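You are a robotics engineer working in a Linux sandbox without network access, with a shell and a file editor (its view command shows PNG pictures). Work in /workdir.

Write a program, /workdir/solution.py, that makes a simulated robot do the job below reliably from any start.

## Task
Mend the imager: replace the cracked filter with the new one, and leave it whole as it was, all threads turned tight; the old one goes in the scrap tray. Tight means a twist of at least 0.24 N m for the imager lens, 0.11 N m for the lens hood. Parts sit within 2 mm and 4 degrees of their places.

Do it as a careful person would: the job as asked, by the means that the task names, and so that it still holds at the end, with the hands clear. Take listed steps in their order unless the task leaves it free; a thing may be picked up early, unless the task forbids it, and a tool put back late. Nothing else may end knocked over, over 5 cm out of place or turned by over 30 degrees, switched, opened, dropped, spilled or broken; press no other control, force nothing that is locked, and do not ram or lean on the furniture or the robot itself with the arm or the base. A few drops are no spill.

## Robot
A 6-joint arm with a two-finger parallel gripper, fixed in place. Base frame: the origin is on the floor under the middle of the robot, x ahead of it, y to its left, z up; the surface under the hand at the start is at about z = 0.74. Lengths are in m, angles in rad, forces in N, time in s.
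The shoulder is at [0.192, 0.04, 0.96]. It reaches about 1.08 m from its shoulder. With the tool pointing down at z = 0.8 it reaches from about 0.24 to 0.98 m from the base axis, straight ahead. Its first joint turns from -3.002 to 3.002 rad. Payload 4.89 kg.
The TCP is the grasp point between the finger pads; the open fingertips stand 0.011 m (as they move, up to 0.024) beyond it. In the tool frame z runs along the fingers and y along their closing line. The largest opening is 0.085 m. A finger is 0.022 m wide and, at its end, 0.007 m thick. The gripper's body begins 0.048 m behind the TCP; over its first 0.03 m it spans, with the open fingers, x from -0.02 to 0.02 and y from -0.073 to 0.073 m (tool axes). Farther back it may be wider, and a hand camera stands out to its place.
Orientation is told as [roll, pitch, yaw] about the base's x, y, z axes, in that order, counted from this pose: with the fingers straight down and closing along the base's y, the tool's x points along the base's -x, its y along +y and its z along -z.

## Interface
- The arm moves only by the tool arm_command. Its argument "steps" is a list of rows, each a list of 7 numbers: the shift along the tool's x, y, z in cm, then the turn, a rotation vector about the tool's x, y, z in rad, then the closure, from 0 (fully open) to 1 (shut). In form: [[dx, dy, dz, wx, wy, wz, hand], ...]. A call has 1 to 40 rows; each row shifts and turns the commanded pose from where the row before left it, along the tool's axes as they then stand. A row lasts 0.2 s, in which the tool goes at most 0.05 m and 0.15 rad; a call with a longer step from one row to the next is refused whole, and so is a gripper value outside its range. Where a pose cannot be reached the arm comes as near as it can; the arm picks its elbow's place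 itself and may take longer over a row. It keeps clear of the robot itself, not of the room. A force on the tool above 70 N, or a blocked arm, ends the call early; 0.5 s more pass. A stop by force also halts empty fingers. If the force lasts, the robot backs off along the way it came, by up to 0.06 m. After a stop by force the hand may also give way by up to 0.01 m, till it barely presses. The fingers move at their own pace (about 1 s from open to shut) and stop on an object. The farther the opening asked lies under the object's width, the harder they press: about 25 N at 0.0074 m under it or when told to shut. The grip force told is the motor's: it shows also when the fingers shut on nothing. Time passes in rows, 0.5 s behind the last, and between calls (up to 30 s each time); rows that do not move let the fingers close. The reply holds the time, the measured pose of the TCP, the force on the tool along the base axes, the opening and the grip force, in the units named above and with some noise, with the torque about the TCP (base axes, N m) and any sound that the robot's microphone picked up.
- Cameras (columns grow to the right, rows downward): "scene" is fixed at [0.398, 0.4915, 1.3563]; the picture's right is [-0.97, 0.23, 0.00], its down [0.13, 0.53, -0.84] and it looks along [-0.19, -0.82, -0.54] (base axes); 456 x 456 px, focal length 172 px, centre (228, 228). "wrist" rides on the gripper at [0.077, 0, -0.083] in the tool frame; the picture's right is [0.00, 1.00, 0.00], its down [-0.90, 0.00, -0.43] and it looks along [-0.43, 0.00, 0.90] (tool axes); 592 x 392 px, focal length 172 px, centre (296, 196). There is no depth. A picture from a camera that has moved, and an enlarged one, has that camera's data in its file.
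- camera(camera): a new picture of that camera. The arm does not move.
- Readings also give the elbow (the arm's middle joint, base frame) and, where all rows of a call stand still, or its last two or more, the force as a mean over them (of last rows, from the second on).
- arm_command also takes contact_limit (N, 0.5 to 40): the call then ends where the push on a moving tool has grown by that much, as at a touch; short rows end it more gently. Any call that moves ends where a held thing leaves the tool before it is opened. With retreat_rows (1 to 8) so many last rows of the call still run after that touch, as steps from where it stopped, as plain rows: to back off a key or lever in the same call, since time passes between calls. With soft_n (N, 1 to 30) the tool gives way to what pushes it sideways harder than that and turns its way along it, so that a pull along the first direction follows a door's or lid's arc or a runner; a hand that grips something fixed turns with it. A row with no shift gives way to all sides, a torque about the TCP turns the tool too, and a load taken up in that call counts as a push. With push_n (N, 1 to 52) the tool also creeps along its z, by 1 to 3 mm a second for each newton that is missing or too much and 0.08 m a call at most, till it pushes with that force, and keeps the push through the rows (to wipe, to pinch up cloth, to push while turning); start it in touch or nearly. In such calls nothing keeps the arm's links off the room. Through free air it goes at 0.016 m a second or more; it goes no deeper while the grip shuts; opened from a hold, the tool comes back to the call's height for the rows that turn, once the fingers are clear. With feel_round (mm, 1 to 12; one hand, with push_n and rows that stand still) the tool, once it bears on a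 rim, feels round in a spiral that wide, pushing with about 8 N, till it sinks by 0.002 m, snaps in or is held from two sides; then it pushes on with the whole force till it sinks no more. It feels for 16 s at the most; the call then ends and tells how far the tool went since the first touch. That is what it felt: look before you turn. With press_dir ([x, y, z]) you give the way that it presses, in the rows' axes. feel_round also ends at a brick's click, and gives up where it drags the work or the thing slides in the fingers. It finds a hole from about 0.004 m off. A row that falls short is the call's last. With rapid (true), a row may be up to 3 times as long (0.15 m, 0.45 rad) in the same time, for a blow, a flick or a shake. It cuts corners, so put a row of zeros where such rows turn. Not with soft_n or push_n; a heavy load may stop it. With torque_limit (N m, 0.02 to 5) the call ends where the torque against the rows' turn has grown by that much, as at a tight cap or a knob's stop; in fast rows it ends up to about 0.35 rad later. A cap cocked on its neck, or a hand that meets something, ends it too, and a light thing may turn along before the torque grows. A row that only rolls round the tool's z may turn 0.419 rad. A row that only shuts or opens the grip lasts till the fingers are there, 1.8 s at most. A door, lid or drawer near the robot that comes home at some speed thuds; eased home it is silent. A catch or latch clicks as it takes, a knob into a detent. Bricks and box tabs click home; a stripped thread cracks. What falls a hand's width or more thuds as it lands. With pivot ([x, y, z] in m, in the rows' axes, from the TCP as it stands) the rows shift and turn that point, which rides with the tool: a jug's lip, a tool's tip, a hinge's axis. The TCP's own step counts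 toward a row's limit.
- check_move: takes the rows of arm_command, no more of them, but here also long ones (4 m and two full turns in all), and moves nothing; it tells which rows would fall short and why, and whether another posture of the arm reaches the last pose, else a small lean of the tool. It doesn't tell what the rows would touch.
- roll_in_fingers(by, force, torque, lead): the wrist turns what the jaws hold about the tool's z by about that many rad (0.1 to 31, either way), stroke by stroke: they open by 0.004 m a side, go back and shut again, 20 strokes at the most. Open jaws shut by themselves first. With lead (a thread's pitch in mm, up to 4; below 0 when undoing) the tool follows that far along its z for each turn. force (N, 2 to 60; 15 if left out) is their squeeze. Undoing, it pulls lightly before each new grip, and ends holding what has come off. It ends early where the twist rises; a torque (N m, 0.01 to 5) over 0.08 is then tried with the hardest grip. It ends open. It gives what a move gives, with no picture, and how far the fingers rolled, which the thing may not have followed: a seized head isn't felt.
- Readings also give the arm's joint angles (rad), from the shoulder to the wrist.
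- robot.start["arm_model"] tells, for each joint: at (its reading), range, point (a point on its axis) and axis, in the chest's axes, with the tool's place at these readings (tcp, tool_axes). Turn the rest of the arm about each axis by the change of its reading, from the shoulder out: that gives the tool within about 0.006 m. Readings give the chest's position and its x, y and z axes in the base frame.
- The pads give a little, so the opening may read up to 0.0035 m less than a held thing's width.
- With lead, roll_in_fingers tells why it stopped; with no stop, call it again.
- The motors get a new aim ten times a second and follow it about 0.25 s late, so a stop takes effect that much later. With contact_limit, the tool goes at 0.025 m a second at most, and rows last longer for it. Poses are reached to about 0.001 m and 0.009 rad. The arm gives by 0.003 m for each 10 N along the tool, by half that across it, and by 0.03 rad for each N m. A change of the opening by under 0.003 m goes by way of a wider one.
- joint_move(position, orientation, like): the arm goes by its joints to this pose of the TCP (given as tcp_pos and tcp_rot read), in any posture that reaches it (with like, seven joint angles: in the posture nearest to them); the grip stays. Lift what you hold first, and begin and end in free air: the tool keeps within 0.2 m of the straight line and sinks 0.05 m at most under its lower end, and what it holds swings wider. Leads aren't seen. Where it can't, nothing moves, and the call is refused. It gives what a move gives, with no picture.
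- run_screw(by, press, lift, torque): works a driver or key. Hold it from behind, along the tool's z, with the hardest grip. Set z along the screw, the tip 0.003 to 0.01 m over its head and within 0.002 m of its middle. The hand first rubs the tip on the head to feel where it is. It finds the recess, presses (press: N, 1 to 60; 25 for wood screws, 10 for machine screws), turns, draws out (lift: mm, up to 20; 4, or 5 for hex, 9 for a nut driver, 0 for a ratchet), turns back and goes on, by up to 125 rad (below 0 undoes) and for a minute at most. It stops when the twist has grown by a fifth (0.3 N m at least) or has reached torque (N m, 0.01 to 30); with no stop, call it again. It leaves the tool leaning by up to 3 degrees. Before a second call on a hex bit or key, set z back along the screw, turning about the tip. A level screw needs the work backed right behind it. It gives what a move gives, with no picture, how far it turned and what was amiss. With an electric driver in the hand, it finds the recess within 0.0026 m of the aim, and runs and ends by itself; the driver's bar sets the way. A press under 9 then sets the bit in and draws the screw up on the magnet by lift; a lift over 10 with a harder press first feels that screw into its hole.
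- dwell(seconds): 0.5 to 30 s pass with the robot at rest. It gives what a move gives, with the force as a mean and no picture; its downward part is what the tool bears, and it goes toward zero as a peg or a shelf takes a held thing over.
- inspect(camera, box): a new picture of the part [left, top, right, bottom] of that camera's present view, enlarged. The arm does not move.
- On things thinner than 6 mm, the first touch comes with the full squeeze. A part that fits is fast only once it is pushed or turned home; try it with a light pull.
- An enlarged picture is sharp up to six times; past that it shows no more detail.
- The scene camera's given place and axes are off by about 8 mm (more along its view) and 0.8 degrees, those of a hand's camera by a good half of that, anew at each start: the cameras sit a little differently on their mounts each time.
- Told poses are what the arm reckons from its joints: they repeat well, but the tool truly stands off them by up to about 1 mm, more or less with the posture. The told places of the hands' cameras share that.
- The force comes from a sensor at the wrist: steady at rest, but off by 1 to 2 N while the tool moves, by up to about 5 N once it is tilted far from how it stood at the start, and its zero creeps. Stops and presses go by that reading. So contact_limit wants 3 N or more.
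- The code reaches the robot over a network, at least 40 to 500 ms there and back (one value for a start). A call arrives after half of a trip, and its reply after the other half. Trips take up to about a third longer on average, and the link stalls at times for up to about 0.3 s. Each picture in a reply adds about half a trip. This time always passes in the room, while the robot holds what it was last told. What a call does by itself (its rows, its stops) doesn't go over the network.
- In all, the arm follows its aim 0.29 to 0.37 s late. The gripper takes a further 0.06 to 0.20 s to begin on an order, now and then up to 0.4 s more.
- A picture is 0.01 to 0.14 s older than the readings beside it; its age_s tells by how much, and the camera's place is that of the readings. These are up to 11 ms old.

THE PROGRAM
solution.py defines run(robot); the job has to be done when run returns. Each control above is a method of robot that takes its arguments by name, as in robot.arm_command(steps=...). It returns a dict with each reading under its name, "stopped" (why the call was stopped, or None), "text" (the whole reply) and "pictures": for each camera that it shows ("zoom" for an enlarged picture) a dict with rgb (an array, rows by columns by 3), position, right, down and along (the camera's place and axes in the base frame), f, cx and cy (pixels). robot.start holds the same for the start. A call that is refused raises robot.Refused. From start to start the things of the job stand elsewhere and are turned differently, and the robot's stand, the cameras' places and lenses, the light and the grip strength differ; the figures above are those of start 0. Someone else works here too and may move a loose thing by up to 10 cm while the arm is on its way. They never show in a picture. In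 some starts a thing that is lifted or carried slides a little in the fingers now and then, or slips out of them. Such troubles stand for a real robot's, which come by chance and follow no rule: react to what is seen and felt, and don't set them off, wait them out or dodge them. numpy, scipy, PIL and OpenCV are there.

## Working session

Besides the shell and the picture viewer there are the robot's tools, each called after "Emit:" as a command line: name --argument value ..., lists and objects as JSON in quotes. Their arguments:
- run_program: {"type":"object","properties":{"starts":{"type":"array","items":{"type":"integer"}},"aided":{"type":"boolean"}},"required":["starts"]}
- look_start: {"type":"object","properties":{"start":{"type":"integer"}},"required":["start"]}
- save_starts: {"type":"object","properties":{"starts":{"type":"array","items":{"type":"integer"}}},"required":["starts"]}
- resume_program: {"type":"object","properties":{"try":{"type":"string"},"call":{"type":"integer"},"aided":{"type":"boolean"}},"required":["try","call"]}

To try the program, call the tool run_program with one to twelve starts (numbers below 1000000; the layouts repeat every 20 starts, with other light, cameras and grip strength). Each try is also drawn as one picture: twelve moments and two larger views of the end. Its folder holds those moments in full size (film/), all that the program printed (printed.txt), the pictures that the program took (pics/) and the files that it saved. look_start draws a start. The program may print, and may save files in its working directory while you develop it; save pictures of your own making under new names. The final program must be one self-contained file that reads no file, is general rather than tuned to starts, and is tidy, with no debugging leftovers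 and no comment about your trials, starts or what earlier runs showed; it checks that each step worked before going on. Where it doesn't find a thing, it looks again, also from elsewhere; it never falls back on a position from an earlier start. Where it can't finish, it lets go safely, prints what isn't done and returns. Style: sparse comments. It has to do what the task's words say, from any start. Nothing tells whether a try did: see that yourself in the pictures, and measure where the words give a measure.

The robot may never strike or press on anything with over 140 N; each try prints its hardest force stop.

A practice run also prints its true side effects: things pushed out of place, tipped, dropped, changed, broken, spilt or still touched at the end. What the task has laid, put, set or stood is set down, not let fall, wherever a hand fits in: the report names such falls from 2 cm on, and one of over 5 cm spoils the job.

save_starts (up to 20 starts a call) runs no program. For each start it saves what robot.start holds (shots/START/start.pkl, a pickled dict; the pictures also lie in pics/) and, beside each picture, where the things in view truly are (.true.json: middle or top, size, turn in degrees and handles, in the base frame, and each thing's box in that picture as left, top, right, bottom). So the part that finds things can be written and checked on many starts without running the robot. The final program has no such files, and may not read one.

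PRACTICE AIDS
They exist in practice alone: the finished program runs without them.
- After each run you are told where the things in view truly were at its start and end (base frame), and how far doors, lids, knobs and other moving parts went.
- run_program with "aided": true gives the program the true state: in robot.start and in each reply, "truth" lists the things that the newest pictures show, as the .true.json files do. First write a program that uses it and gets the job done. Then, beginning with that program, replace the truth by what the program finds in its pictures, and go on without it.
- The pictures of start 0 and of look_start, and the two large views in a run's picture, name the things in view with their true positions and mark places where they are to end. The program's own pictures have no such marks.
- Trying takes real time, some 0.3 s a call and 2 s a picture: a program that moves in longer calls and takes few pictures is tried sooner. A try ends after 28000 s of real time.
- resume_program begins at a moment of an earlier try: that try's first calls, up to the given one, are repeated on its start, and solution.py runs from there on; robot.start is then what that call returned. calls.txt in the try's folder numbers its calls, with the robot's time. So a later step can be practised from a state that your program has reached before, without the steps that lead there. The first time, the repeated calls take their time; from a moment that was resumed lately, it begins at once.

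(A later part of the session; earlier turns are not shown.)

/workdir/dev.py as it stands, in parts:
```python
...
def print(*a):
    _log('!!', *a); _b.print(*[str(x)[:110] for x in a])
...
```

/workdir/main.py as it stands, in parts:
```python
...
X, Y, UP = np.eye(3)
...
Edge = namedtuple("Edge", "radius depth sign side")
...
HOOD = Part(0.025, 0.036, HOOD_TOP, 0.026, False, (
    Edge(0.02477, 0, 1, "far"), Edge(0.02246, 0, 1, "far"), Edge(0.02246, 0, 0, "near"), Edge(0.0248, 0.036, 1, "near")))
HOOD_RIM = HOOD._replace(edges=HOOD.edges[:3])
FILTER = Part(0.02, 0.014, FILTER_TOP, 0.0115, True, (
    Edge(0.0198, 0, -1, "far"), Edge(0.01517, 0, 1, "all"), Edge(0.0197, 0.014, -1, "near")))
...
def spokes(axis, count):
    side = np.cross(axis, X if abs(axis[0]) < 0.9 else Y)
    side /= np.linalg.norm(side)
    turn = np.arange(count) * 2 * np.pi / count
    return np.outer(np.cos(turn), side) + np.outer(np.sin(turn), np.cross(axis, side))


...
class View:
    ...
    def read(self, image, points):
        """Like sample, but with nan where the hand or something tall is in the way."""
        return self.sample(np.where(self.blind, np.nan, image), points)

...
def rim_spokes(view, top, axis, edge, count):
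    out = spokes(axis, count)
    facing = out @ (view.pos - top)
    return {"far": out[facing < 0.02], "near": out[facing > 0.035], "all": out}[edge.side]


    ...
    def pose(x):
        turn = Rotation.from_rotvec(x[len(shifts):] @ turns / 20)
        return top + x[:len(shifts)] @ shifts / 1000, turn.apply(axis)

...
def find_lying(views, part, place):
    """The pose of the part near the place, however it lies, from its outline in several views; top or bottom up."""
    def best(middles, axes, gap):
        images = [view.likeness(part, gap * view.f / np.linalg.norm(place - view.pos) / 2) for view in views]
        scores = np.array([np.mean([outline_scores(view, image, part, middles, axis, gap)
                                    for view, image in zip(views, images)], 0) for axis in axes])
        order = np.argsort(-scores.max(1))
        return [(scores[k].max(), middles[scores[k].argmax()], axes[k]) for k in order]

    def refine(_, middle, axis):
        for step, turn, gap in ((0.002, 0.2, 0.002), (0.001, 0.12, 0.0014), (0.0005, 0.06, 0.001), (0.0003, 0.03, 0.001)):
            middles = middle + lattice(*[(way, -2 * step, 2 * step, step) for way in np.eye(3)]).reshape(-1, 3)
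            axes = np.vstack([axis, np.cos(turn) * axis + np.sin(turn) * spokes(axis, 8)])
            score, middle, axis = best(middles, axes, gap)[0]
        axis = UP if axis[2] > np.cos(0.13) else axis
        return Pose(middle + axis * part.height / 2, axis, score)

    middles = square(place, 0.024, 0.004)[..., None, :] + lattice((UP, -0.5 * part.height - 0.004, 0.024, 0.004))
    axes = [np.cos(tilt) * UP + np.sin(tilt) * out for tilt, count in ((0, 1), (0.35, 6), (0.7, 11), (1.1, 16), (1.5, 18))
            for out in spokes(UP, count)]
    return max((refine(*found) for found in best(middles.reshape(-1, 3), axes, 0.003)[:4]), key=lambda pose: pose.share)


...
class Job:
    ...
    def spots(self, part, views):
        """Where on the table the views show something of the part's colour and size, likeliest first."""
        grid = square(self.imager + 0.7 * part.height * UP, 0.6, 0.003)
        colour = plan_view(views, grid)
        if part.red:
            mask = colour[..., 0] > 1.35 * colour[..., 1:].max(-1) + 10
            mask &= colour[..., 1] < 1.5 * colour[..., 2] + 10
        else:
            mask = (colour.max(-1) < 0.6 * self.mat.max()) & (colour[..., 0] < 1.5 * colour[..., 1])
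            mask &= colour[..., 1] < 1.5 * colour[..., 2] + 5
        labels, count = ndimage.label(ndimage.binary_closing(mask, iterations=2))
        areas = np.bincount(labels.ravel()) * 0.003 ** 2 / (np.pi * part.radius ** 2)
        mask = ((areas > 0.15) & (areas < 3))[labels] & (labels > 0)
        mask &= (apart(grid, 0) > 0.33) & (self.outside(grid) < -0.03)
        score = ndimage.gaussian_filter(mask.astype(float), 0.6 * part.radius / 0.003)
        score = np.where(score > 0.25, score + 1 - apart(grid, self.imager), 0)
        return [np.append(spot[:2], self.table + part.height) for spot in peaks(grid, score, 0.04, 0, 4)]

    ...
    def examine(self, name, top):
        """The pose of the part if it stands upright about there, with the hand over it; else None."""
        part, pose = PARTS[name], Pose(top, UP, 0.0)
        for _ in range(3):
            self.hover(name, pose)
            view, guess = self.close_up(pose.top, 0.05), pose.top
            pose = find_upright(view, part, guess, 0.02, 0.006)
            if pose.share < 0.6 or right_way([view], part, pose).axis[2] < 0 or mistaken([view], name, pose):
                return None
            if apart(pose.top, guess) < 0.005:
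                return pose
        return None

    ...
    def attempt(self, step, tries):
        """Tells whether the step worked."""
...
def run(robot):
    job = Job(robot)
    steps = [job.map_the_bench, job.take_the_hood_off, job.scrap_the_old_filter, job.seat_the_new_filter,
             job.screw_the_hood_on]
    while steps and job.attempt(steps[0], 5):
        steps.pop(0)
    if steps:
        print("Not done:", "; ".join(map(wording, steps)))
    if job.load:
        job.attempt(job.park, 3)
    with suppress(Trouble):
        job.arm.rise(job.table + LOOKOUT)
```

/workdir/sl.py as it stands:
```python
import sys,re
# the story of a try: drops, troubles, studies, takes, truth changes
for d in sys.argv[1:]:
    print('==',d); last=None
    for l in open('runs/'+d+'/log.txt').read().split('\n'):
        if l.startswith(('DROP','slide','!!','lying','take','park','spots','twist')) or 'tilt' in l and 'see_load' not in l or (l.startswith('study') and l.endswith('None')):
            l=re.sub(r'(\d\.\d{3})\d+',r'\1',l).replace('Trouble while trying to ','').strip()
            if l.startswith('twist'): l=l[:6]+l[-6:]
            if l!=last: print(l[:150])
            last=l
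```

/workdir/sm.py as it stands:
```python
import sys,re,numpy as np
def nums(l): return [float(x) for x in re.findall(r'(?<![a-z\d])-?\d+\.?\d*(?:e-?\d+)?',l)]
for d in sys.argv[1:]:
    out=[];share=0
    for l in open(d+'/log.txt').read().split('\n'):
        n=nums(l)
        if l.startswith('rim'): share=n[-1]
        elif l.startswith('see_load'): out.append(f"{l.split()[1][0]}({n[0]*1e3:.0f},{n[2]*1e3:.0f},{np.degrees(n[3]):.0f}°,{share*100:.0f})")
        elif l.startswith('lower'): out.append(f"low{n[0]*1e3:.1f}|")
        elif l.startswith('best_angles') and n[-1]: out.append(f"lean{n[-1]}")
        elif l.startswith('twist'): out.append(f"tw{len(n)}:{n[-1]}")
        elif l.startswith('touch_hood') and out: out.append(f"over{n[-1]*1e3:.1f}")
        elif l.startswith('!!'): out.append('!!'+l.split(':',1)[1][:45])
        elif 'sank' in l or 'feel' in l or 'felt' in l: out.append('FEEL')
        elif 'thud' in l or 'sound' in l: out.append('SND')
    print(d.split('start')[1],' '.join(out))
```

Emit:
run_program --starts '[303,304,306,309,311,312,313,317,315,319]' --aided true

```text
start 303: the program ran to its end; ended at 432 s after 170 calls; force stops 0; side effects: none; picture: runs/024_start303/film.png
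truly, at the start (base frame, m): new filter middle [0.413, 0.515, 0.747], turned -130.0 degrees; lamp ring middle [0.444, 0.685, 0.803], turned -90.0 degrees; imager lens middle [0.444, 0.685, 0.832], turned -90.0 degrees; lens hood middle [0.444, 0.685, 0.864], turned -90.0 degrees
truly, at the end (base frame, m): new filter middle [0.444, 0.685, 0.861], turned -132.0 degrees; lamp ring middle [0.444, 0.685, 0.803], turned -90.0 degrees; imager lens middle [0.444, 0.685, 0.832], turned -90.0 degrees; lens hood middle [0.444, 0.685, 0.864], turned -4.0 degrees; cracked filter middle [0.435, 0.861, 0.751], turned 115.0 degrees; scrap tray inside top [0.434, 0.86, 0.744], turned 90.0 degrees; scrap tray middle [0.434, 0.86, 0.753], turned -90.0 degrees; leaflet middle [0.766, 0.721, 0.873], turned -81.0 degrees; loan battery middle [0.514, 0.383, 0.753], turned -2.0 degrees
truly, parts that move: brown mailer left inner wall turns from 90 (shut) to 0 (open) degrees: 0 at the start, 0 to 0 on the way, 0 at the end; brown mailer left wall top turns from 90 (shut) to 0 (open) degrees: -0 at the start, -0 to -0 on the way, -0 at the end; brown mailer left lid wing turns from 90 (shut) to 0 (open) degrees: 0 at the start, 0 to 0 on the way, 0 at the end; brown mailer left back ear turns from 90 (shut) to 0 (open) degrees: 0 at the start, 0 to 0 on the way, 0 at the end; brown mailer left outer wall turns from 90 (shut) to 0 (open) degrees: -0 at the start, -0 to -0 on the way, -0 at the end; brown mailer left front ear turns from 90 (shut) to 0 (open) degrees: -0 at the start, -0 to -0 on the way, -0 at the end; brown mailer lid turns from 90 (shut) to 0 (open) degrees: -0 at the start, -0 to -0 on the way, -0 at the end; brown mailer back wall turns from 90 (shut) to 0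 (open) degrees: -0 at the start, -0 to -0 on the way, -0 at the end

start 304: the program ran to its end; ended at 557 s after 202 calls; force stops 0; side effects: none; picture: runs/024_start304/film.png
truly, at the start (base frame, m): new filter middle [0.527, 0.711, 0.747], turned 173.0 degrees; lamp ring middle [0.444, 0.635, 0.803], turned -90.0 degrees; imager lens middle [0.444, 0.635, 0.832], turned -90.0 degrees; lens hood middle [0.444, 0.635, 0.864], turned -90.0 degrees
truly, at the end (base frame, m): new filter middle [0.443, 0.635, 0.861], turned 179.0 degrees; lamp ring middle [0.444, 0.635, 0.803], turned -90.0 degrees; imager lens middle [0.444, 0.635, 0.832], turned -90.0 degrees; lens hood middle [0.444, 0.635, 0.864], turned 2.0 degrees; cracked filter middle [0.434, 0.811, 0.751], turned -116.0 degrees; scrap tray inside top [0.434, 0.81, 0.744], turned 90.0 degrees; scrap tray middle [0.434, 0.81, 0.753], turned -90.0 degrees; leaflet middle [0.735, 0.675, 0.873], turned -101.0 degrees
truly, parts that move: brown mailer left inner wall turns from 90 (shut) to 0 (open) degrees: 0 at the start, 0 to 0 on the way, 0 at the end; brown mailer left wall top turns from 90 (shut) to 0 (open) degrees: -0 at the start, -0 to -0 on the way, -0 at the end; brown mailer left outer wall turns from 90 (shut) to 0 (open) degrees: -0 at the start, -0 to -0 on the way, -0 at the end; brown mailer left front ear turns from 90 (shut) to 0 (open) degrees: -0 at the start, -0 to -0 on the way, -0 at the end; brown mailer left back ear turns from 90 (shut) to 0 (open) degrees: 0 at the start, 0 to 0 on the way, 0 at the end; brown mailer left lid wing turns from 90 (shut) to 0 (open) degrees: 0 at the start, 0 to 0 on the way, 0 at the end; brown mailer front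 wall turns from 90 (shut) to 0 (open) degrees: 0 at the start, 0 to 0 on the way, 0 at the end; brown mailer back wall turns from 90 (shut) to 0 (open) degrees: -0 at the start, -0 to -0 on the way, -0 at the end
Trouble while trying to screw the hood on: stopped in row 8: the held thing left the tool; the commanded pose

start 306: the program ran to its end; ended at 402 s after 159 calls; force stops 0; side effects: none; picture: runs/024_start306/film.png
truly, at the start (base frame, m): new filter middle [0.289, 0.654, 0.747], turned -85.0 degrees; lamp ring middle [0.394, 0.585, 0.803], turned -90.0 degrees; imager lens middle [0.394, 0.585, 0.832], turned -90.0 degrees; lens hood middle [0.394, 0.585, 0.864], turned -90.0 degrees; cracked filter middle [0.394, 0.585, 0.861], turned -90.0 degrees; scrap tray inside top [0.384, 0.76, 0.744], turned 90.0 degrees; brown mailer left inner wall middle [0.338, 0.193, 0.741], turned to 0.0 degrees (shut 90.0, open 0.0); loan battery middle [0.464, 0.283, 0.753], turned -2.0 degrees; brown mailer left wall top middle [0.338, 0.165, 0.741], turned to -0.0 degrees (shut 90.0, open 0.0); brown mailer left front ear middle [0.263, 0.13, 0.741], turned to -0.0 degrees (shut 90.0, open 0.0); brown mailer left outer wall middle [0.338, 0.137, 0.741], turned to -0.0 degrees (shut 90.0, open 0.0); brown mailer left back ear middle [0.413, 0.13, 0.741], turned to 0.0 degrees (shut 90.0, open 0.0)
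truly, at the end (base frame, m): new filter middle [0.394, 0.585, 0.861], turned -87.0 degrees; lamp ring middle [0.394, 0.585, 0.803], turned -90.0 degrees; imager lens middle [0.394, 0.585, 0.832], turned -90.0 degrees; lens hood middle [0.394, 0.585, 0.864], turned -83.0 degrees; cracked filter middle [0.384, 0.761, 0.751], turned -99.0 degrees; scrap tray inside top [0.384, 0.76, 0.744], turned 90.0 degrees; scrap tray middle [0.384, 0.76, 0.753], turned -90.0 degrees; leaflet middle [0.698, 0.695, 0.873], turned -77.0 degrees
truly, parts that move: brown mailer left inner wall turns from 90 (shut) to 0 (open) degrees: 0 at the start, 0 to 0 on the way, 0 at the end; brown mailer left wall top turns from 90 (shut) to 0 (open) degrees: -0 at the start, -0 to -0 on the way, -0 at the end; brown mailer left front ear turns from 90 (shut) to 0 (open) degrees: -0 at the start, -0 to -0 on the way, -0 at the end; brown mailer left outer wall turns from 90 (shut) to 0 (open) degrees: -0 at the start, -0 to -0 on the way, -0 at the end; brown mailer left back ear turns from 90 (shut) to 0 (open) degrees: 0 at the start, 0 to 0 on the way, 0 at the end; brown mailer left lid wing turns from 90 (shut) to 0 (open) degrees: 0 at the start, 0 to 0 on the way, 0 at the end

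start 309: the program ran to its end; ended at 451 s after 180 calls; force stops 0; side effects: none; picture: runs/024_start309/film.png
truly, at the start (base frame, m): new filter middle [0.39, 0.747, 0.747], turned 91.0 degrees; lamp ring middle [0.494, 0.685, 0.803], turned -90.0 degrees; imager lens middle [0.494, 0.685, 0.832], turned -90.0 degrees; lens hood middle [0.494, 0.685, 0.864], turned -90.0 degrees; cracked filter middle [0.494, 0.685, 0.861], turned -90.0 degrees; scrap tray inside top [0.484, 0.86, 0.744], turned 90.0 degrees; loan battery middle [0.564, 0.383, 0.753], turned -2.0 degrees; brown mailer left inner wall middle [0.438, 0.293, 0.741], turned to 0.0 degrees (shut 90.0, open 0.0); brown mailer left wall top middle [0.438, 0.265, 0.741], turned to -0.0 degrees (shut 90.0, open 0.0); brown mailer left outer wall middle [0.438, 0.237, 0.741], turned to -0.0 degrees (shut 90.0, open 0.0); brown mailer left front ear middle [0.363, 0.23, 0.741], turned to -0.0 degrees (shut 90.0, open 0.0); brown mailer left back ear middle [0.513, 0.23, 0.741], turned to 0.0 degrees (shut 90.0, open 0.0); brown mailer left lid wing middle [0.592, 0.222, 0.741], turned to 0.0 degrees (shut 90.0, open 0.0); brown mailer middle [0.438, 0.115, 0.741], turned -90.0 degrees
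truly, at the end (base frame, m): new filter middle [0.494, 0.685, 0.861], turned 84.0 degrees; lamp ring middle [0.494, 0.685, 0.803], turned -90.0 degrees; imager lens middle [0.494, 0.685, 0.832], turned -90.0 degrees; lens hood middle [0.494, 0.685, 0.864], turned 20.0 degrees; cracked filter middle [0.485, 0.861, 0.751], turned -81.0 degrees; scrap tray inside top [0.484, 0.859, 0.744], turned 90.0 degrees; leaflet middle [0.719, 0.81, 0.873], turned -77.0 degrees; scrap tray middle [0.484, 0.859, 0.753], turned -90.0 degrees; loan battery middle [0.564, 0.383, 0.753], turned -2.0 degrees
truly, parts that move: brown mailer left inner wall turns from 90 (shut) to 0 (open) degrees: 0 at the start, 0 to 0 on the way, 0 at the end; brown mailer left wall top turns from 90 (shut) to 0 (open) degrees: -0 at the start, -0 to -0 on the way, -0 at the end; brown mailer left outer wall turns from 90 (shut) to 0 (open) degrees: -0 at the start, -0 to -0 on the way, -0 at the end; brown mailer left front ear turns from 90 (shut) to 0 (open) degrees: -0 at the start, -0 to -0 on the way, -0 at the end; brown mailer left back ear turns from 90 (shut) to 0 (open) degrees: 0 at the start, 0 to 0 on the way, 0 at the end; brown mailer left lid wing turns from 90 (shut) to 0 (open) degrees: 0 at the start, 0 to 0 on the way, 0 at the end; brown mailer front wall turns from 90 (shut) to 0 (open) degrees: 0 at the start, 0 to 0 on the way, 0 at the end

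start 311: the program ran to its end; ended at 437 s after 169 calls; force stops 0; side effects: none; picture: runs/024_start311/film.png
truly, at the start (base frame, m): new filter middle [0.507, 0.564, 0.747], turned 108.0 degrees; imager lens middle [0.394, 0.735, 0.832], turned -90.0 degrees; lens hood middle [0.394, 0.735, 0.864], turned -90.0 degrees; scrap tray inside top [0.271, 0.614, 0.744], turned 39.0 degrees
truly, at the end (base frame, m): new filter middle [0.394, 0.735, 0.861], turned 106.0 degrees; lamp ring middle [0.394, 0.735, 0.803], turned -90.0 degrees; imager lens middle [0.394, 0.735, 0.832], turned -90.0 degrees; lens hood middle [0.394, 0.735, 0.864], turned -76.0 degrees; cracked filter middle [0.271, 0.615, 0.751], turned 154.0 degrees; scrap tray inside top [0.271, 0.614, 0.744], turned 39.0 degrees; leaflet middle [0.569, 0.823, 0.873], turned -94.0 degrees; scrap tray middle [0.271, 0.614, 0.753], turned -141.0 degrees; loan battery middle [0.464, 0.433, 0.753], turned -2.0 degrees
truly, parts that move: brown mailer left inner wall turns from 90 (shut) to 0 (open) degrees: 0 at the start, 0 to 0 on the way, 0 at the end; brown mailer left front ear turns from 90 (shut) to 0 (open) degrees: -0 at the start, -0 to -0 on the way, -0 at the end; brown mailer left outer wall turns from 90 (shut) to 0 (open) degrees: -0 at the start, -0 to -0 on the way, -0 at the end; brown mailer left back ear turns from 90 (shut) to 0 (open) degrees: 0 at the start, 0 to 0 on the way, 0 at the end; brown mailer front wall turns from 90 (shut) to 0 (open) degrees: 0 at the start, 0 to 0 on the way, 0 at the end; brown mailer left wall top turns from 90 (shut) to 0 (open) degrees: -0 at the start, -0 to -0 on the way, -0 at the end; brown mailer left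 lid wing turns from 90 (shut) to 0 (open) degrees: 0 at the start, 0 to 0 on the way, 0 at the end; brown mailer lid turns from 90 (shut) to 0 (open) degrees: -0 at the start, -0 to -0 on the way, -0 at the end

start 312: the program ran to its end; ended at 412 s after 156 calls; force stops 0; side effects: none; picture: runs/024_start312/film.png
truly, at the start (base frame, m): new filter middle [0.503, 0.517, 0.747], turned 150.0 degrees; lamp ring middle [0.494, 0.635, 0.803], turned -90.0 degrees; imager lens middle [0.494, 0.635, 0.832], turned -90.0 degrees; lens hood middle [0.494, 0.635, 0.864], turned -90.0 degrees; scrap tray inside top [0.398, 0.621, 0.744], turned 94.0 degrees; brown mailer left lid wing middle [0.592, 0.172, 0.741], turned to 0.0 degrees (shut 90.0, open 0.0); brown mailer lid middle [0.591, 0.065, 0.741], turned to -0.0 degrees (shut 90.0, open 0.0); brown mailer left back ear middle [0.513, 0.18, 0.741], turned to 0.0 degrees (shut 90.0, open 0.0); brown mailer tuck flap middle [0.664, 0.065, 0.741], turned to -0.0 degrees (shut 90.0, open 0.0); brown mailer back wall middle [0.515, 0.065, 0.741], turned to -0.0 degrees (shut 90.0, open 0.0); leaflet middle [0.853, 0.065, 0.873], turned -90.0 degrees; loan battery middle [0.564, 0.333, 0.753], turned -2.0 degrees; brown mailer left outer wall middle [0.438, 0.187, 0.741], turned to -0.0 degrees (shut 90.0, open 0.0); brown mailer left wall top middle [0.438, 0.215, 0.741], turned to -0.0 degrees (shut 90.0, open 0.0); brown mailer left inner wall middle [0.438, 0.243, 0.741], turned to 0.0 degrees (shut 90.0, open 0.0); brown mailer middle [0.438, 0.065, 0.741], turned -90.0 degrees
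truly, at the end (base frame, m): new filter middle [0.494, 0.635, 0.861], turned 149.0 degrees; lamp ring middle [0.494, 0.635, 0.803], turned -90.0 degrees; imager lens middle [0.494, 0.635, 0.832], turned -90.0 degrees; lens hood middle [0.494, 0.635, 0.864], turned -82.0 degrees; cracked filter middle [0.399, 0.623, 0.751], turned -135.0 degrees; scrap tray inside top [0.398, 0.621, 0.744], turned 94.0 degrees; scrap tray middle [0.398, 0.621, 0.753], turned -86.0 degrees; leaflet middle [0.712, 0.749, 0.873], turned -102.0 degrees
truly, parts that move: brown mailer left lid wing turns from 90 (shut) to 0 (open) degrees: 0 at the start, 0 to 0 on the way, 0 at the end; brown mailer lid turns from 90 (shut) to 0 (open) degrees: -0 at the start, -0 to -0 on the way, -0 at the end; brown mailer left back ear turns from 90 (shut) to 0 (open) degrees: 0 at the start, 0 to 0 on the way, 0 at the end; brown mailer tuck flap turns from 90 (shut) to 0 (open) degrees: -0 at the start, -0 to -0 on the way, -0 at the end; brown mailer back wall turns from 90 (shut) to 0 (open) degrees: -0 at the start, -0 to -0 on the way, -0 at the end; brown mailer left outer wall turns from 90 (shut) to 0 (open) degrees: -0 at the start, -0 to -0 on the way, -0 at the end; brown mailer left wall top turns from 90 (shut) to 0 (open) degrees: -0 at the start, -0 to -0 on the way, -0 at the end; brown mailer left inner wall turns from 90 (shut) to 0 (open) degrees: 0 at the start, 0 to 0 on the way, 0 at the end

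start 313: the program ran to its end; ended at 479 s after 161 calls; force stops 0; side effects: none; picture: runs/024_start313/film.png
truly, at the start (base frame, m): new filter middle [0.547, 0.567, 0.747], turned -40.0 degrees; lamp ring middle [0.444, 0.585, 0.803], turned -90.0 degrees; imager lens middle [0.444, 0.585, 0.832], turned -90.0 degrees; lens hood middle [0.444, 0.585, 0.864], turned -90.0 degrees; cracked filter middle [0.444, 0.585, 0.861], turned -90.0 degrees; scrap tray inside top [0.434, 0.76, 0.744], turned 90.0 degrees
truly, at the end (base frame, m): new filter middle [0.444, 0.585, 0.861], turned -42.0 degrees; lamp ring middle [0.444, 0.585, 0.803], turned -90.0 degrees; imager lens middle [0.444, 0.585, 0.832], turned -90.0 degrees; lens hood middle [0.444, 0.585, 0.864], turned -7.0 degrees; cracked filter middle [0.434, 0.762, 0.751], turned -99.0 degrees; scrap tray inside top [0.434, 0.76, 0.744], turned 90.0 degrees; scrap tray middle [0.434, 0.76, 0.753], turned -90.0 degrees; leaflet middle [0.748, 0.627, 0.873], turned -100.0 degrees
truly, parts that move: brown mailer left inner wall turns from 90 (shut) to 0 (open) degrees: 0 at the start, 0 to 0 on the way, 0 at the end; brown mailer left wall top turns from 90 (shut) to 0 (open) degrees: -0 at the start, -0 to -0 on the way, -0 at the end; brown mailer left outer wall turns from 90 (shut) to 0 (open) degrees: -0 at the start, -0 to -0 on the way, -0 at the end; brown mailer left front ear turns from 90 (shut) to 0 (open) degrees: -0 at the start, -0 to -0 on the way, -0 at the end; brown mailer left back ear turns from 90 (shut) to 0 (open) degrees: 0 at the start, 0 to 0 on the way, 0 at the end; brown mailer left lid wing turns from 90 (shut) to 0 (open) degrees: 0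 at the start, 0 to 0 on the way, 0 at the end; brown mailer front wall turns from 90 (shut) to 0 (open) degrees: 0 at the start, 0 to 0 on the way, 0 at the end

start 317: the program ran to its end; ended at 502 s after 176 calls; force stops 0; side effects: none; picture: runs/024_start317/film.png
truly, at the start (base frame, m): new filter middle [0.281, 0.67, 0.747], turned -130.0 degrees; lamp ring middle [0.394, 0.735, 0.803], turned -90.0 degrees; imager lens middle [0.394, 0.735, 0.832], turned -90.0 degrees; lens hood middle [0.394, 0.735, 0.864], turned -90.0 degrees; scrap tray inside top [0.384, 0.91, 0.744], turned 90.0 degrees; brown mailer back wall middle [0.415, 0.165, 0.741], turned to -0.0 degrees (shut 90.0, open 0.0); brown mailer lid middle [0.491, 0.165, 0.741], turned to -0.0 degrees (shut 90.0, open 0.0); brown mailer right back ear middle [0.413, 0.05, 0.741], turned to 0.0 degrees (shut 90.0, open 0.0); brown mailer middle [0.338, 0.165, 0.741], turned -90.0 degrees; brown mailer right lid wing middle [0.492, 0.058, 0.741], turned to 0.0 degrees (shut 90.0, open 0.0); brown mailer tuck flap middle [0.564, 0.165, 0.741], turned to -0.0 degrees (shut 90.0, open 0.0); brown mailer left lid wing middle [0.492, 0.272, 0.741], turned to 0.0 degrees (shut 90.0, open 0.0); brown mailer left back ear middle [0.413, 0.28, 0.741], turned to 0.0 degrees (shut 90.0, open 0.0); brown mailer right outer wall middle [0.338, 0.043, 0.741], turned to -0.0 degrees (shut 90.0, open 0.0); brown mailer right wall top middle [0.338, 0.015, 0.741], turned to -0.0 degrees (shut 90.0, open 0.0); brown mailer left outer wall middle [0.338, 0.287, 0.741], turned to -0.0 degrees (shut 90.0, open 0.0)
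truly, at the end (base frame, m): new filter middle [0.394, 0.735, 0.861], turned -126.0 degrees; lamp ring middle [0.394, 0.735, 0.803], turned -90.0 degrees; imager lens middle [0.394, 0.735, 0.832], turned -90.0 degrees; lens hood middle [0.394, 0.735, 0.864], turned -87.0 degrees; cracked filter middle [0.382, 0.911, 0.751], turned 99.0 degrees; scrap tray inside top [0.384, 0.91, 0.744], turned 90.0 degrees; leaflet middle [0.615, 0.804, 0.873], turned -70.0 degrees; scrap tray middle [0.384, 0.91, 0.753], turned -90.0 degrees
truly, parts that move: brown mailer back wall turns from 90 (shut) to 0 (open) degrees: -0 at the start, -0 to -0 on the way, -0 at the end; brown mailer lid turns from 90 (shut) to 0 (open) degrees: -0 at the start, -0 to -0 on the way, -0 at the end; brown mailer right back ear turns from 90 (shut) to 0 (open) degrees: 0 at the start, 0 to 0 on the way, 0 at the end; brown mailer right lid wing turns from 90 (shut) to 0 (open) degrees: 0 at the start, 0 to 0 on the way, 0 at the end; brown mailer tuck flap turns from 90 (shut) to 0 (open) degrees: -0 at the start, -0 to -0 on the way, -0 at the end; brown mailer left lid wing turns from 90 (shut) to 0 (open) degrees: 0 at the start, 0 to 0 on the way, 0 at the end; brown mailer left back ear turns from 90 (shut) to 0 (open) degrees: 0 at the start, 0 to 0 on the way, 0 at the end; brown mailer right outer wall turns from 90 (shut) to 0 (open) degrees: -0 at the start, -0 to -0 on the way, -0 at the end

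start 315: the program ran to its end; ended at 406 s after 159 calls; force stops 0; side effects: none; picture: runs/024_start315/film.png
truly, at the start (base frame, m): new filter middle [0.271, 0.491, 0.747], turned -44.0 degrees; lamp ring middle [0.394, 0.635, 0.803], turned -90.0 degrees; imager lens middle [0.394, 0.635, 0.832], turned -90.0 degrees; lens hood middle [0.394, 0.635, 0.864], turned -90.0 degrees; scrap tray inside top [0.384, 0.81, 0.744], turned 90.0 degrees
truly, at the end (base frame, m): new filter middle [0.394, 0.636, 0.861], turned -46.0 degrees; lamp ring middle [0.394, 0.635, 0.803], turned -90.0 degrees; imager lens middle [0.394, 0.635, 0.832], turned -90.0 degrees; lens hood middle [0.394, 0.635, 0.864], turned 12.0 degrees; cracked filter middle [0.384, 0.811, 0.751], turned -124.0 degrees; scrap tray inside top [0.384, 0.81, 0.744], turned 90.0 degrees; leaflet middle [0.632, 0.54, 0.873], turned -91.0 degrees; scrap tray middle [0.384, 0.81, 0.753], turned -90.0 degrees
truly, parts that move: brown mailer left inner wall turns from 90 (shut) to 0 (open) degrees: 0 at the start, 0 to 0 on the way, 0 at the end; brown mailer left wall top turns from 90 (shut) to 0 (open) degrees: -0 at the start, -0 to -0 on the way, -0 at the end; brown mailer left outer wall turns from 90 (shut) to 0 (open) degrees: -0 at the start, -0 to -0 on the way, -0 at the end; brown mailer left back ear turns from 90 (shut) to 0 (open) degrees: 0 at the start, 0 to 0 on the way, 0 at the end; brown mailer left lid wing turns from 90 (shut) to 0 (open) degrees: 0 at the start, 0 to 0 on the way, 0 at the end; brown mailer left front ear turns from 90 (shut) to 0 (open) degrees: -0 at the start, -0 to -0 on the way, -0 at the end; brown mailer back wall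 turns from 90 (shut) to 0 (open) degrees: -0 at the start, -0 to -0 on the way, -0 at the end; brown mailer front wall turns from 90 (shut) to 0 (open) degrees: 0 at the start, 0 to 0 on the way, 0 at the end

start 319: the program ran to its end; ended at 419 s after 181 calls; force stops 0; side effects: none; picture: runs/024_start319/film.png
truly, at the start (base frame, m): new filter middle [0.34, 0.475, 0.747], turned -70.0 degrees; lamp ring middle [0.444, 0.635, 0.803], turned -90.0 degrees; imager lens middle [0.444, 0.635, 0.832], turned -90.0 degrees; lens hood middle [0.444, 0.635, 0.864], turned -90.0 degrees; cracked filter middle [0.444, 0.635, 0.861], turned -90.0 degrees; scrap tray inside top [0.434, 0.81, 0.744], turned 90.0 degrees; loan battery middle [0.514, 0.333, 0.753], turned -2.0 degrees; brown mailer left inner wall middle [0.388, 0.243, 0.741], turned to 0.0 degrees (shut 90.0, open 0.0); brown mailer left wall top middle [0.388, 0.215, 0.741], turned to -0.0 degrees (shut 90.0, open 0.0); brown mailer left outer wall middle [0.388, 0.187, 0.741], turned to -0.0 degrees (shut 90.0, open 0.0); brown mailer left back ear middle [0.463, 0.18, 0.741], turned to 0.0 degrees (shut 90.0, open 0.0); brown mailer left front ear middle [0.313, 0.18, 0.741], turned to -0.0 degrees (shut 90.0, open 0.0); leaflet middle [0.654, 0.609, 0.873], turned -109.0 degrees; brown mailer left lid wing middle [0.542, 0.172, 0.741], turned to 0.0 degrees (shut 90.0, open 0.0)
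truly, at the end (base frame, m): new filter middle [0.444, 0.635, 0.861], turned -68.0 degrees; lamp ring middle [0.444, 0.635, 0.803], turned -90.0 degrees; imager lens middle [0.444, 0.635, 0.832], turned -90.0 degrees; lens hood middle [0.444, 0.635, 0.864], turned 1.0 degrees; cracked filter middle [0.434, 0.811, 0.751], turned -108.0 degrees; scrap tray inside top [0.434, 0.81, 0.744], turned 90.0 degrees; leaflet middle [0.654, 0.609, 0.873], turned -109.0 degrees; scrap tray middle [0.434, 0.81, 0.753], turned -90.0 degrees
truly, parts that move: brown mailer left inner wall turns from 90 (shut) to 0 (open) degrees: 0 at the start, 0 to 0 on the way, 0 at the end; brown mailer left wall top turns from 90 (shut) to 0 (open) degrees: -0 at the start, -0 to -0 on the way, -0 at the end; brown mailer left outer wall turns from 90 (shut) to 0 (open) degrees: -0 at the start, -0 to -0 on the way, -0 at the end; brown mailer left back ear turns from 90 (shut) to 0 (open) degrees: 0 at the start, 0 to 0 on the way, 0 at the end; brown mailer left front ear turns from 90 (shut) to 0 (open) degrees: -0 at the start, -0 to -0 on the way, -0 at the end; brown mailer left lid wing turns from 90 (shut) to 0 (open) degrees: 0 at the start, 0 to 0 on the way, 0 at the end; brown mailer front wall turns from 90 (shut) to 0 (open) degrees: 0 at the start, 0 to 0 on the way, 0 at the end
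```

```bash
cd /workdir && python sm.py runs/024_*; for d in runs/024_*; do echo $d $(grep "^  *room\|^room" $d/log.txt | awk '{print $2}'); done; python sl.py 024_start304
```

```text
303 h(-0,-2,0°,91) h(-0,-2,0°,92) h(-0,-3,-0°,91) low0.4| lean-0.13 o(-0,12,0°,94) o(-0,12,0°,94) o(0,12,0°,92) low-0.2| n(-1,10,-0°,95) n(-1,10,-0°,95) n(-1,10,-0°,95) low0.2| h(-0,-3,-0°,83) h(-0,-3,-0°,85) h(-0,-3,-0°,73) low0.4| tw10:0.54 over0.0
304 h(0,-3,1°,94) h(0,-3,1°,95) h(0,-3,1°,94) low0.2| o(0,13,1°,96) o(0,12,0°,97) o(1,12,1°,96) low-0.1| n(-0,11,1°,96) n(-0,12,1°,98) n(-0,12,1°,98) low0.0| SND !! stopped in row 8: the held thing left the to h(-0,-2,0°,82) h(-0,-2,-0°,86) h(-0,-2,-0°,71) low-0.0| tw12:0.54 over-0.1
306 h(-0,-1,0°,92) h(-0,-1,0°,92) h(-0,-2,0°,91) low-0.3| o(-0,12,0°,99) o(0,12,0°,97) o(0,12,1°,97) low0.1| n(-0,12,0°,97) n(-0,12,0°,98) n(0,11,0°,97) low-0.0| h(1,-3,0°,81) h(0,-3,0°,88) h(0,-3,0°,50) low-0.1| tw9:0.33 over0.0
309 h(-0,-1,-0°,92) h(-0,-1,-0°,92) h(-0,-1,-0°,95) low-0.1| lean0.26 o(0,12,0°,100) o(0,10,0°,97) o(1,11,3°,97) low-0.6| n(-0,14,-0°,93) n(-0,14,-0°,93) n(-1,14,-0°,94) low-0.3| h(-1,-16,-0°,92) h(-0,-16,-0°,79) h(-0,-16,-0°,53) low-2.3| tw19:0.44 over0.1
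311 h(-0,-2,-0°,85) h(-1,-2,-0°,84) h(-1,-2,-0°,81) low-0.3| o(0,11,0°,100) o(1,10,0°,98) o(1,11,0°,96) low-0.0| lean-0.26 n(-2,14,-14°,96) n(-1,14,-14°,98) n(-2,14,-14°,99) low-0.3| h(-0,-9,0°,79) h(-1,-9,0°,90) h(-1,-9,0°,66) low-0.0| tw16:0.55 over0.1
312 h(-2,-2,0°,95) h(-1,-2,0°,93) h(-1,-2,0°,94) low-0.2| o(-1,11,1°,95) o(-1,11,1°,97) o(-1,11,1°,94) low-0.3| n(0,11,1°,91) n(0,11,0°,91) n(0,11,1°,91) low-0.1| h(0,-3,0°,83) h(0,-3,-0°,85) h(0,-3,-0°,65) low0.6| tw6:0.51 over0.1
313 h(1,-3,0°,92) h(0,-3,0°,90) h(1,-2,0°,88) low0.3| o(-0,12,0°,93) o(-0,12,0°,93) o(-0,12,0°,92) low-0.2| n(1,12,0°,85) n(1,12,0°,86) n(1,12,0°,88) low0.4| h(0,-3,-0°,88) h(0,-3,-1°,86) h(-0,-3,0°,83) low3.7| h(-0,-3,0°,70) tw15:0.43 over0.0
315 h(1,-2,1°,90) h(1,-2,1°,92) h(1,-2,1°,91) low-0.2| o(-1,12,1°,93) o(-1,11,1°,94) o(-1,11,0°,93) low0.0| n(-1,15,0°,98) n(-1,15,0°,98) n(-1,15,0°,100) low-0.6| h(-0,-4,0°,82) h(-0,-4,-0°,89) h(-0,-4,0°,82) low-0.3| tw15:0.53 over0.0
317 h(-0,-7,1°,89) h(-1,-7,1°,93) h(-0,-7,1°,92) low-0.1| lean-0.26 o(2,12,0°,100) o(3,12,0°,100) o(2,11,-1°,100) low-0.4| n(0,11,0°,94) n(0,11,0°,94) n(1,11,-0°,94) low-0.0| h(0,-9,0°,82) h(0,-9,0°,88) h(0,-9,0°,63) low-0.1| tw24:0.53 over-0.1
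319 h(-0,-1,0°,88) h(-1,-2,0°,87) h(-1,-2,-0°,88) low-0.1| o(1,12,0°,90) o(2,11,0°,91) o(1,12,0°,91) low-0.4| n(-1,11,-0°,91) n(-1,10,-0°,94) n(-0,11,-0°,94) low-0.2| h(-0,-3,0°,86) h(0,-3,0°,90) h(0,-3,0°,73) low0.2| tw34:0.35 over-0.3
runs/024_start303 0.04 0.04 0.04 0.04 0.0095 0.04 0.04 0.04 0.04 0.04
runs/024_start304 0.04 0.04 0.04 0.04 0.0164 0.04 0.0276 0.04 0.04 0.04 0.04 0.04 0.04 0.04
runs/024_start306 0.04 0.04 0.04 0.04 0.0166 0.04 0.04 0.04 0.04 0.04
runs/024_start309 0.04 0.04 0.04 0.04 0.0136 0.04 0.0363 0.04 0.04 0.04 0.04 0.04
runs/024_start311 0.04 0.04 0.04 0.04 0.0156 0.04 0.0064 0.04 0.04 0.04
runs/024_start312 0.04 0.04 0.04 0.04 0.014 0.04 0.034 0.04 0.04 0.04
runs/024_start313 0.04 0.04 0.04 0.04 0.016 0.04 0.0237 0.04 0.04 0.04
runs/024_start315 0.04 0.04 0.04 0.04 0.014 0.04 0.04 0.04 0.04 0.04
runs/024_start317 0.04 0.04 0.04 0.04 0.0082 0.04 0.04 0.04 0.04 0.04
runs/024_start319 0.04 0.04 0.04 0.04 0.0156 0.04 0.04 0.04 0.04 0.04 0.04
== 024_start304
[3] scene t=2.3 new filter [0.527, 0.711, 0.747] tilt 0; imager lens [0.444, 0.635, 0.832] tilt 0; lens hood [0.444, 0.635, 0.864] tilt 0;
[7] wrist t=8.0 cracked filter [0.444, 0.635, 0.861] tilt 0;
[13] wrist t=18.3 scrap tray [0.434, 0.81, 0.753] tilt 0;
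spots [[0.525, 0.71, 0.754]]
take hood [-0.007 0.002 -1. ] [ 3.524 -0.009 0.002 ] 0.049 grip 26.7
[66] zoom t=208.7 lens hood [0.348, 0.491, 0.799] tilt 1;
[68] zoom t=212.0 lens hood [0.347, 0.492, 0.772] tilt 1;
[71] zoom t=216.3 lens hood [0.347, 0.491, 0.758] tilt 1;
[76] wrist t=225.3 lens hood [0.347, 0.491, 0.758] tilt 0;
take old filter [-0. 0.004 -1. ] [3.553 0. 0.003 ] 0.039 grip 26.5
[85] zoom t=242.0 cracked filter [0.435, 0.811, 0.784] tilt 0;
[87] zoom t=244.8 cracked filter [0.434, 0.811, 0.766] tilt 0;
[90] zoom t=249.1 cracked filter [0.434, 0.811, 0.751] tilt 0;
take new filter [-0.003 0.002 -1. ] [1.434 0.005 0. ] 0.04 grip 26.6
[106] zoom t=280.1 new filter [0.443, 0.636, 0.901] tilt 0;
[108] zoom t=282.9 new filter [0.444, 0.635, 0.88] tilt 0;
[111] zoom t=287.6 new filter [0.443, 0.635, 0.861] tilt 0;
[119] zoom t=301.6 lens hood [0.306, 0.42, 0.758] tilt 0;
spots [[0.312, 0.431, 0.776], [0.222, 0.641, 0.776], [0.18, 0.641, 0.776], [0.138, 0.641, 0.776]]
lying H [0.311 0.431 0.775] [0.306 0.419 0.758] [0. 0. 1.] 0 0.76
take hood [ 0. 0. -1.] [-1.64 0. 0. ] 0.049 grip 26.5
!! screw the hood on: stopped in row 8: the held thing left the tool; the commanded pose is now the measured one
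[145] wrist t=356.6 lens hood [0.378, 0.497, 0.758] tilt 0;
spots [[0.384, 0.506, 0.776], [0.234, 0.38, 0.776], [0.402, 0.542, 0.776], [0.225, 0.341, 0.776]]
lying H [0.383 0.506 0.775] [0.377 0.497 0.758] [0. 0. 1.] 0 0.76
take hood [-0.007 0. -1. ] [-1.475 -0.007 0. ] 0.049 grip 26.9
[170] zoom t=410.0 lens hood [0.445, 0.636, 0.916] tilt 1;
[172] zoom t=413.0 lens hood [0.444, 0.635, 0.9] tilt 0;
[175] zoom t=419.2 lens hood [0.444, 0.635, 0.866] tilt 0;
twist 5 0.54
```

View /workdir/runs/024_start304/film.png

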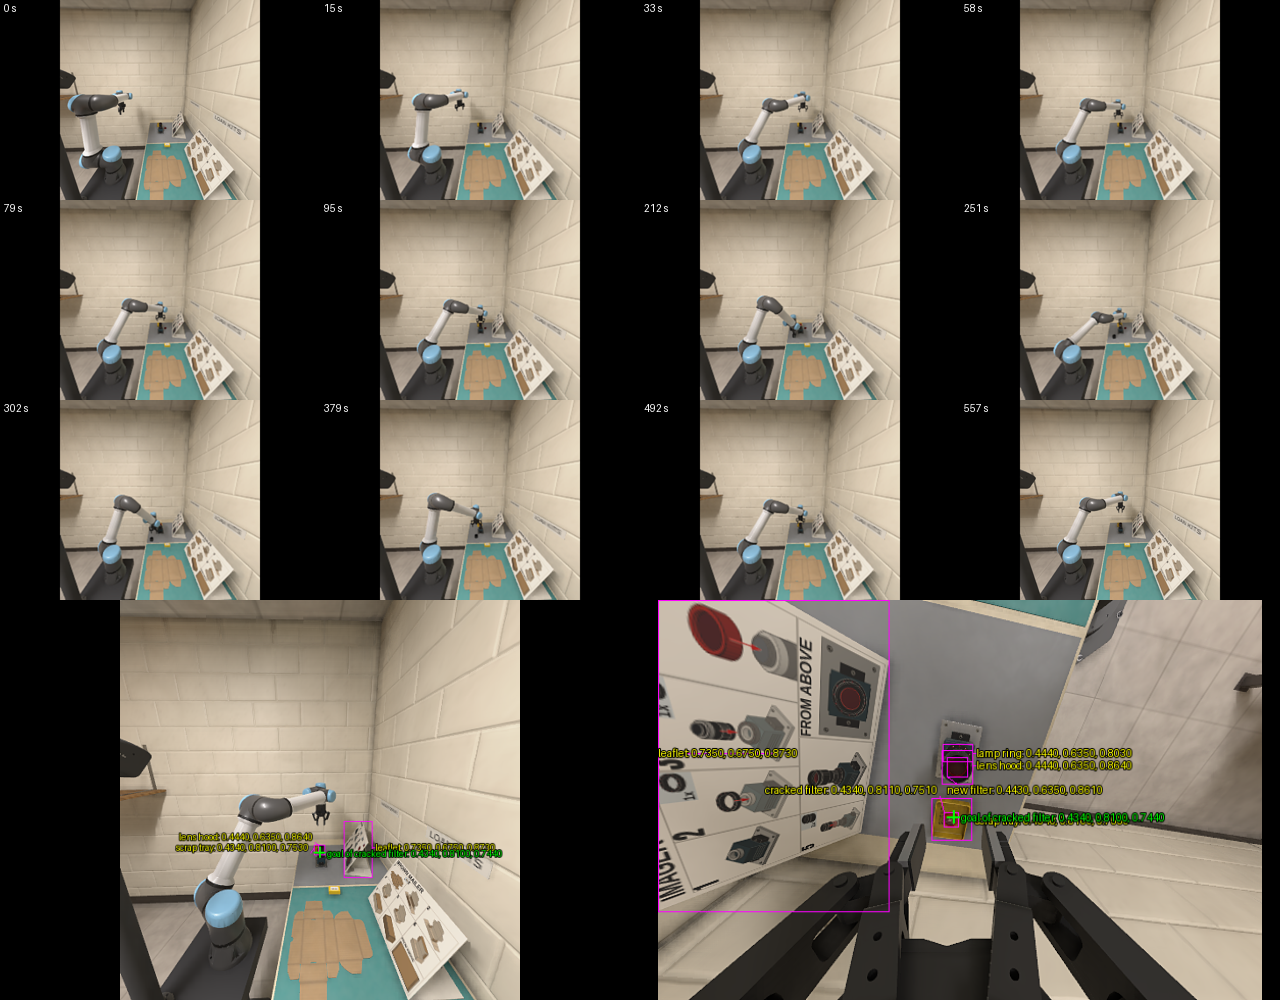

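```bash
cd /workdir && python - <<'E'
s=open('main.py').read()
def rep(a,b):
    global s
    assert s.count(a)==1,a
    s=s.replace(a,b)
rep('''    Edge(0.02477, 0, 1, "far"), Edge(0.02246, 0, 1, "far"), Edge(0.02246, 0, 0, "near"), Edge(0.0248, 0.036, 1, "near")))
''','''    Edge(0.02477, 0, 1, "far"), Edge(0.02246, 0, 1, "far"), Edge(0.02246, 0, 0, "near"),
    Edge(0.0248, 0.036, 1, "near")))
''')
rep('''        for step, turn, gap in ((0.002, 0.2, 0.002), (0.001, 0.12, 0.0014), (0.0005, 0.06, 0.001), (0.0003, 0.03, 0.001)):
''','''        for step, turn, gap in ((2e-3, 0.2, 2e-3), (1e-3, 0.12, 1.4e-3), (5e-4, 0.06, 1e-3), (3e-4, 0.03, 1e-3)):
''')
rep('''    axes = [np.cos(tilt) * UP + np.sin(tilt) * out for tilt, count in ((0, 1), (0.35, 6), (0.7, 11), (1.1, 16), (1.5, 18))
            for out in spokes(UP, count)]
    return max((refine(*found) for found in best(middles.reshape(-1, 3), axes, 0.003)[:4]), key=lambda pose: pose.share)
''','''    tilts = (0, 1), (0.35, 6), (0.7, 11), (1.1, 16), (1.5, 18)
    axes = [np.cos(tilt) * UP + np.sin(tilt) * out for tilt, count in tilts for out in spokes(UP, count)]
    poses = [refine(middle, axis) for _, middle, axis in best(middles.reshape(-1, 3), axes, 0.003)[:4]]
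    return max(poses, key=lambda pose: pose.share)
''')
rep("    def refine(_, middle, axis):","    def refine(middle, axis):")
rep('''    facing = out @ (view.pos - top)
    return {"far": out[facing < 0.02], "near": out[facing > 0.035], "all": out}[edge.side]
''','''    toward = out @ (view.pos - top)
    return {"far": out[toward < 0.02], "near": out[toward > 0.035], "all": out}[edge.side]
''')
rep('''    if job.load:
        job.attempt(job.park, 3)
''','''    for _ in range(3):
        if job.load:
            job.attempt(job.park, 1)
''')
open('main.py','w').write(s)
import ast,re
t=ast.parse(s)
names=[n.name for n in ast.walk(t) if isinstance(n,(ast.FunctionDef,ast.ClassDef))]
names+=[x.id for n in t.body if isinstance(n,ast.Assign) for tt in n.targets for x in ast.walk(tt) if isinstance(x,ast.Name)]
names+=[a.asname or a.name for n in t.body if isinstance(n,(ast.Import,ast.ImportFrom)) for a in n.names]
for n in set(names):
    if len(re.findall(r'\b'+n+r'\b',s))<2: print('unused',n)
for f in ast.walk(t):
    if isinstance(f,ast.FunctionDef):
        st={x.id for x in ast.walk(f) if isinstance(x,ast.Name) and isinstance(x.ctx,ast.Store)}|{a.arg for a in f.args.args}
        ld={x.id for x in ast.walk(f) if isinstance(x,ast.Name) and isinstance(x.ctx,ast.Load)}
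        u=st-ld-{'_','self'}
        if u: print(f.name,u)
for a in set(re.findall(r'self\.(\w+)\b',s)):
    if len(re.findall(r'\.'+a+r'\b',s))<2 and 'def '+a not in s: print('attr',a)
E
awk 'length>120{print FILENAME": "FNR": "length}' main.py; grep -n "#" main.py
```

```text
unused run
spots {'count'}
16:TABLE = 0.74        # first guess; a touch on the hood gives the true height
17:HOOD_TOP = 0.142    # over the table, screwed home
21:FINGERTIP = 0.0225  # beyond the TCP, half shut
22:LOOKOUT = 0.34      # a height of the TCP over the table that clears all that stands on it
23:NEAREST = 0.43      # to the base's axis that the raised hand comes without meeting the robot's body
24:MAPPED = 0.37       # round the imager, as far as tall things are known and no wall stands
25:ROAMED = 0.82       # round the base, likewise free at the lookout's height
26:GAP = 0.006         # between a part and each open finger
27:THREAD_LEAD = 0.75  # mm
28:TIGHT = 0.3         # N m, through the hood into the lens below it
29:PITCHES = (-0.68, 0.98)  # as far as the hand can lean next to the table; the camera dips on the first side
31:STABLE_LEANS = (*LEANS, 1.57, 1.44, 1.7, 3.14, 3.0, 2.88)  # of a part set down upright, on its side or upside down
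33:# A round edge of a part: how far under its top, how the shade steps outward (0: either way), on which side it shows.
584:        self.imager = None  # the foot of its axis
585:        self.mat = None  # the colour of the table round it
586:        self.load = None  # what the hand holds, and its pose in the tool's axes
588:        self.things = {}  # name: (where it was last seen, points on its top)
589:        self.views = []  # of the whole table, for choosing a free place
590:        self.tried = []  # the places chosen so far
591:        self.choice = None  # the latest place and tool axes chosen for working
592:        self.shunned = []  # such choices that ended in trouble
611:    # Keeping clear of things
689:    # Finding things
912:    # Handling
1087:    # The steps of the job
```

```bash
cd /workdir && sed -i 's/labels, count = ndimage.label(ndimage.binary_closing(mask, iterations=2))/labels, _ = ndimage.label(ndimage.binary_closing(mask, iterations=2))/' main.py && cp main.py solution.py && python -c "import ast;ast.parse(open('solution.py').read())" && grep -n "open(\|pickle\|truth" solution.py; tail -5 runs/024_start303/calls.txt; ls runs/024_start303
```

```text
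166 425.5 s arm_command
167 427.0 s arm_command
168 428.9 s arm_command
169 429.8 s arm_command
170 431.5 s arm_command
calls.txt
film
film.png
log.pkl
log.txt
pics
printed.txt
solution.py
```

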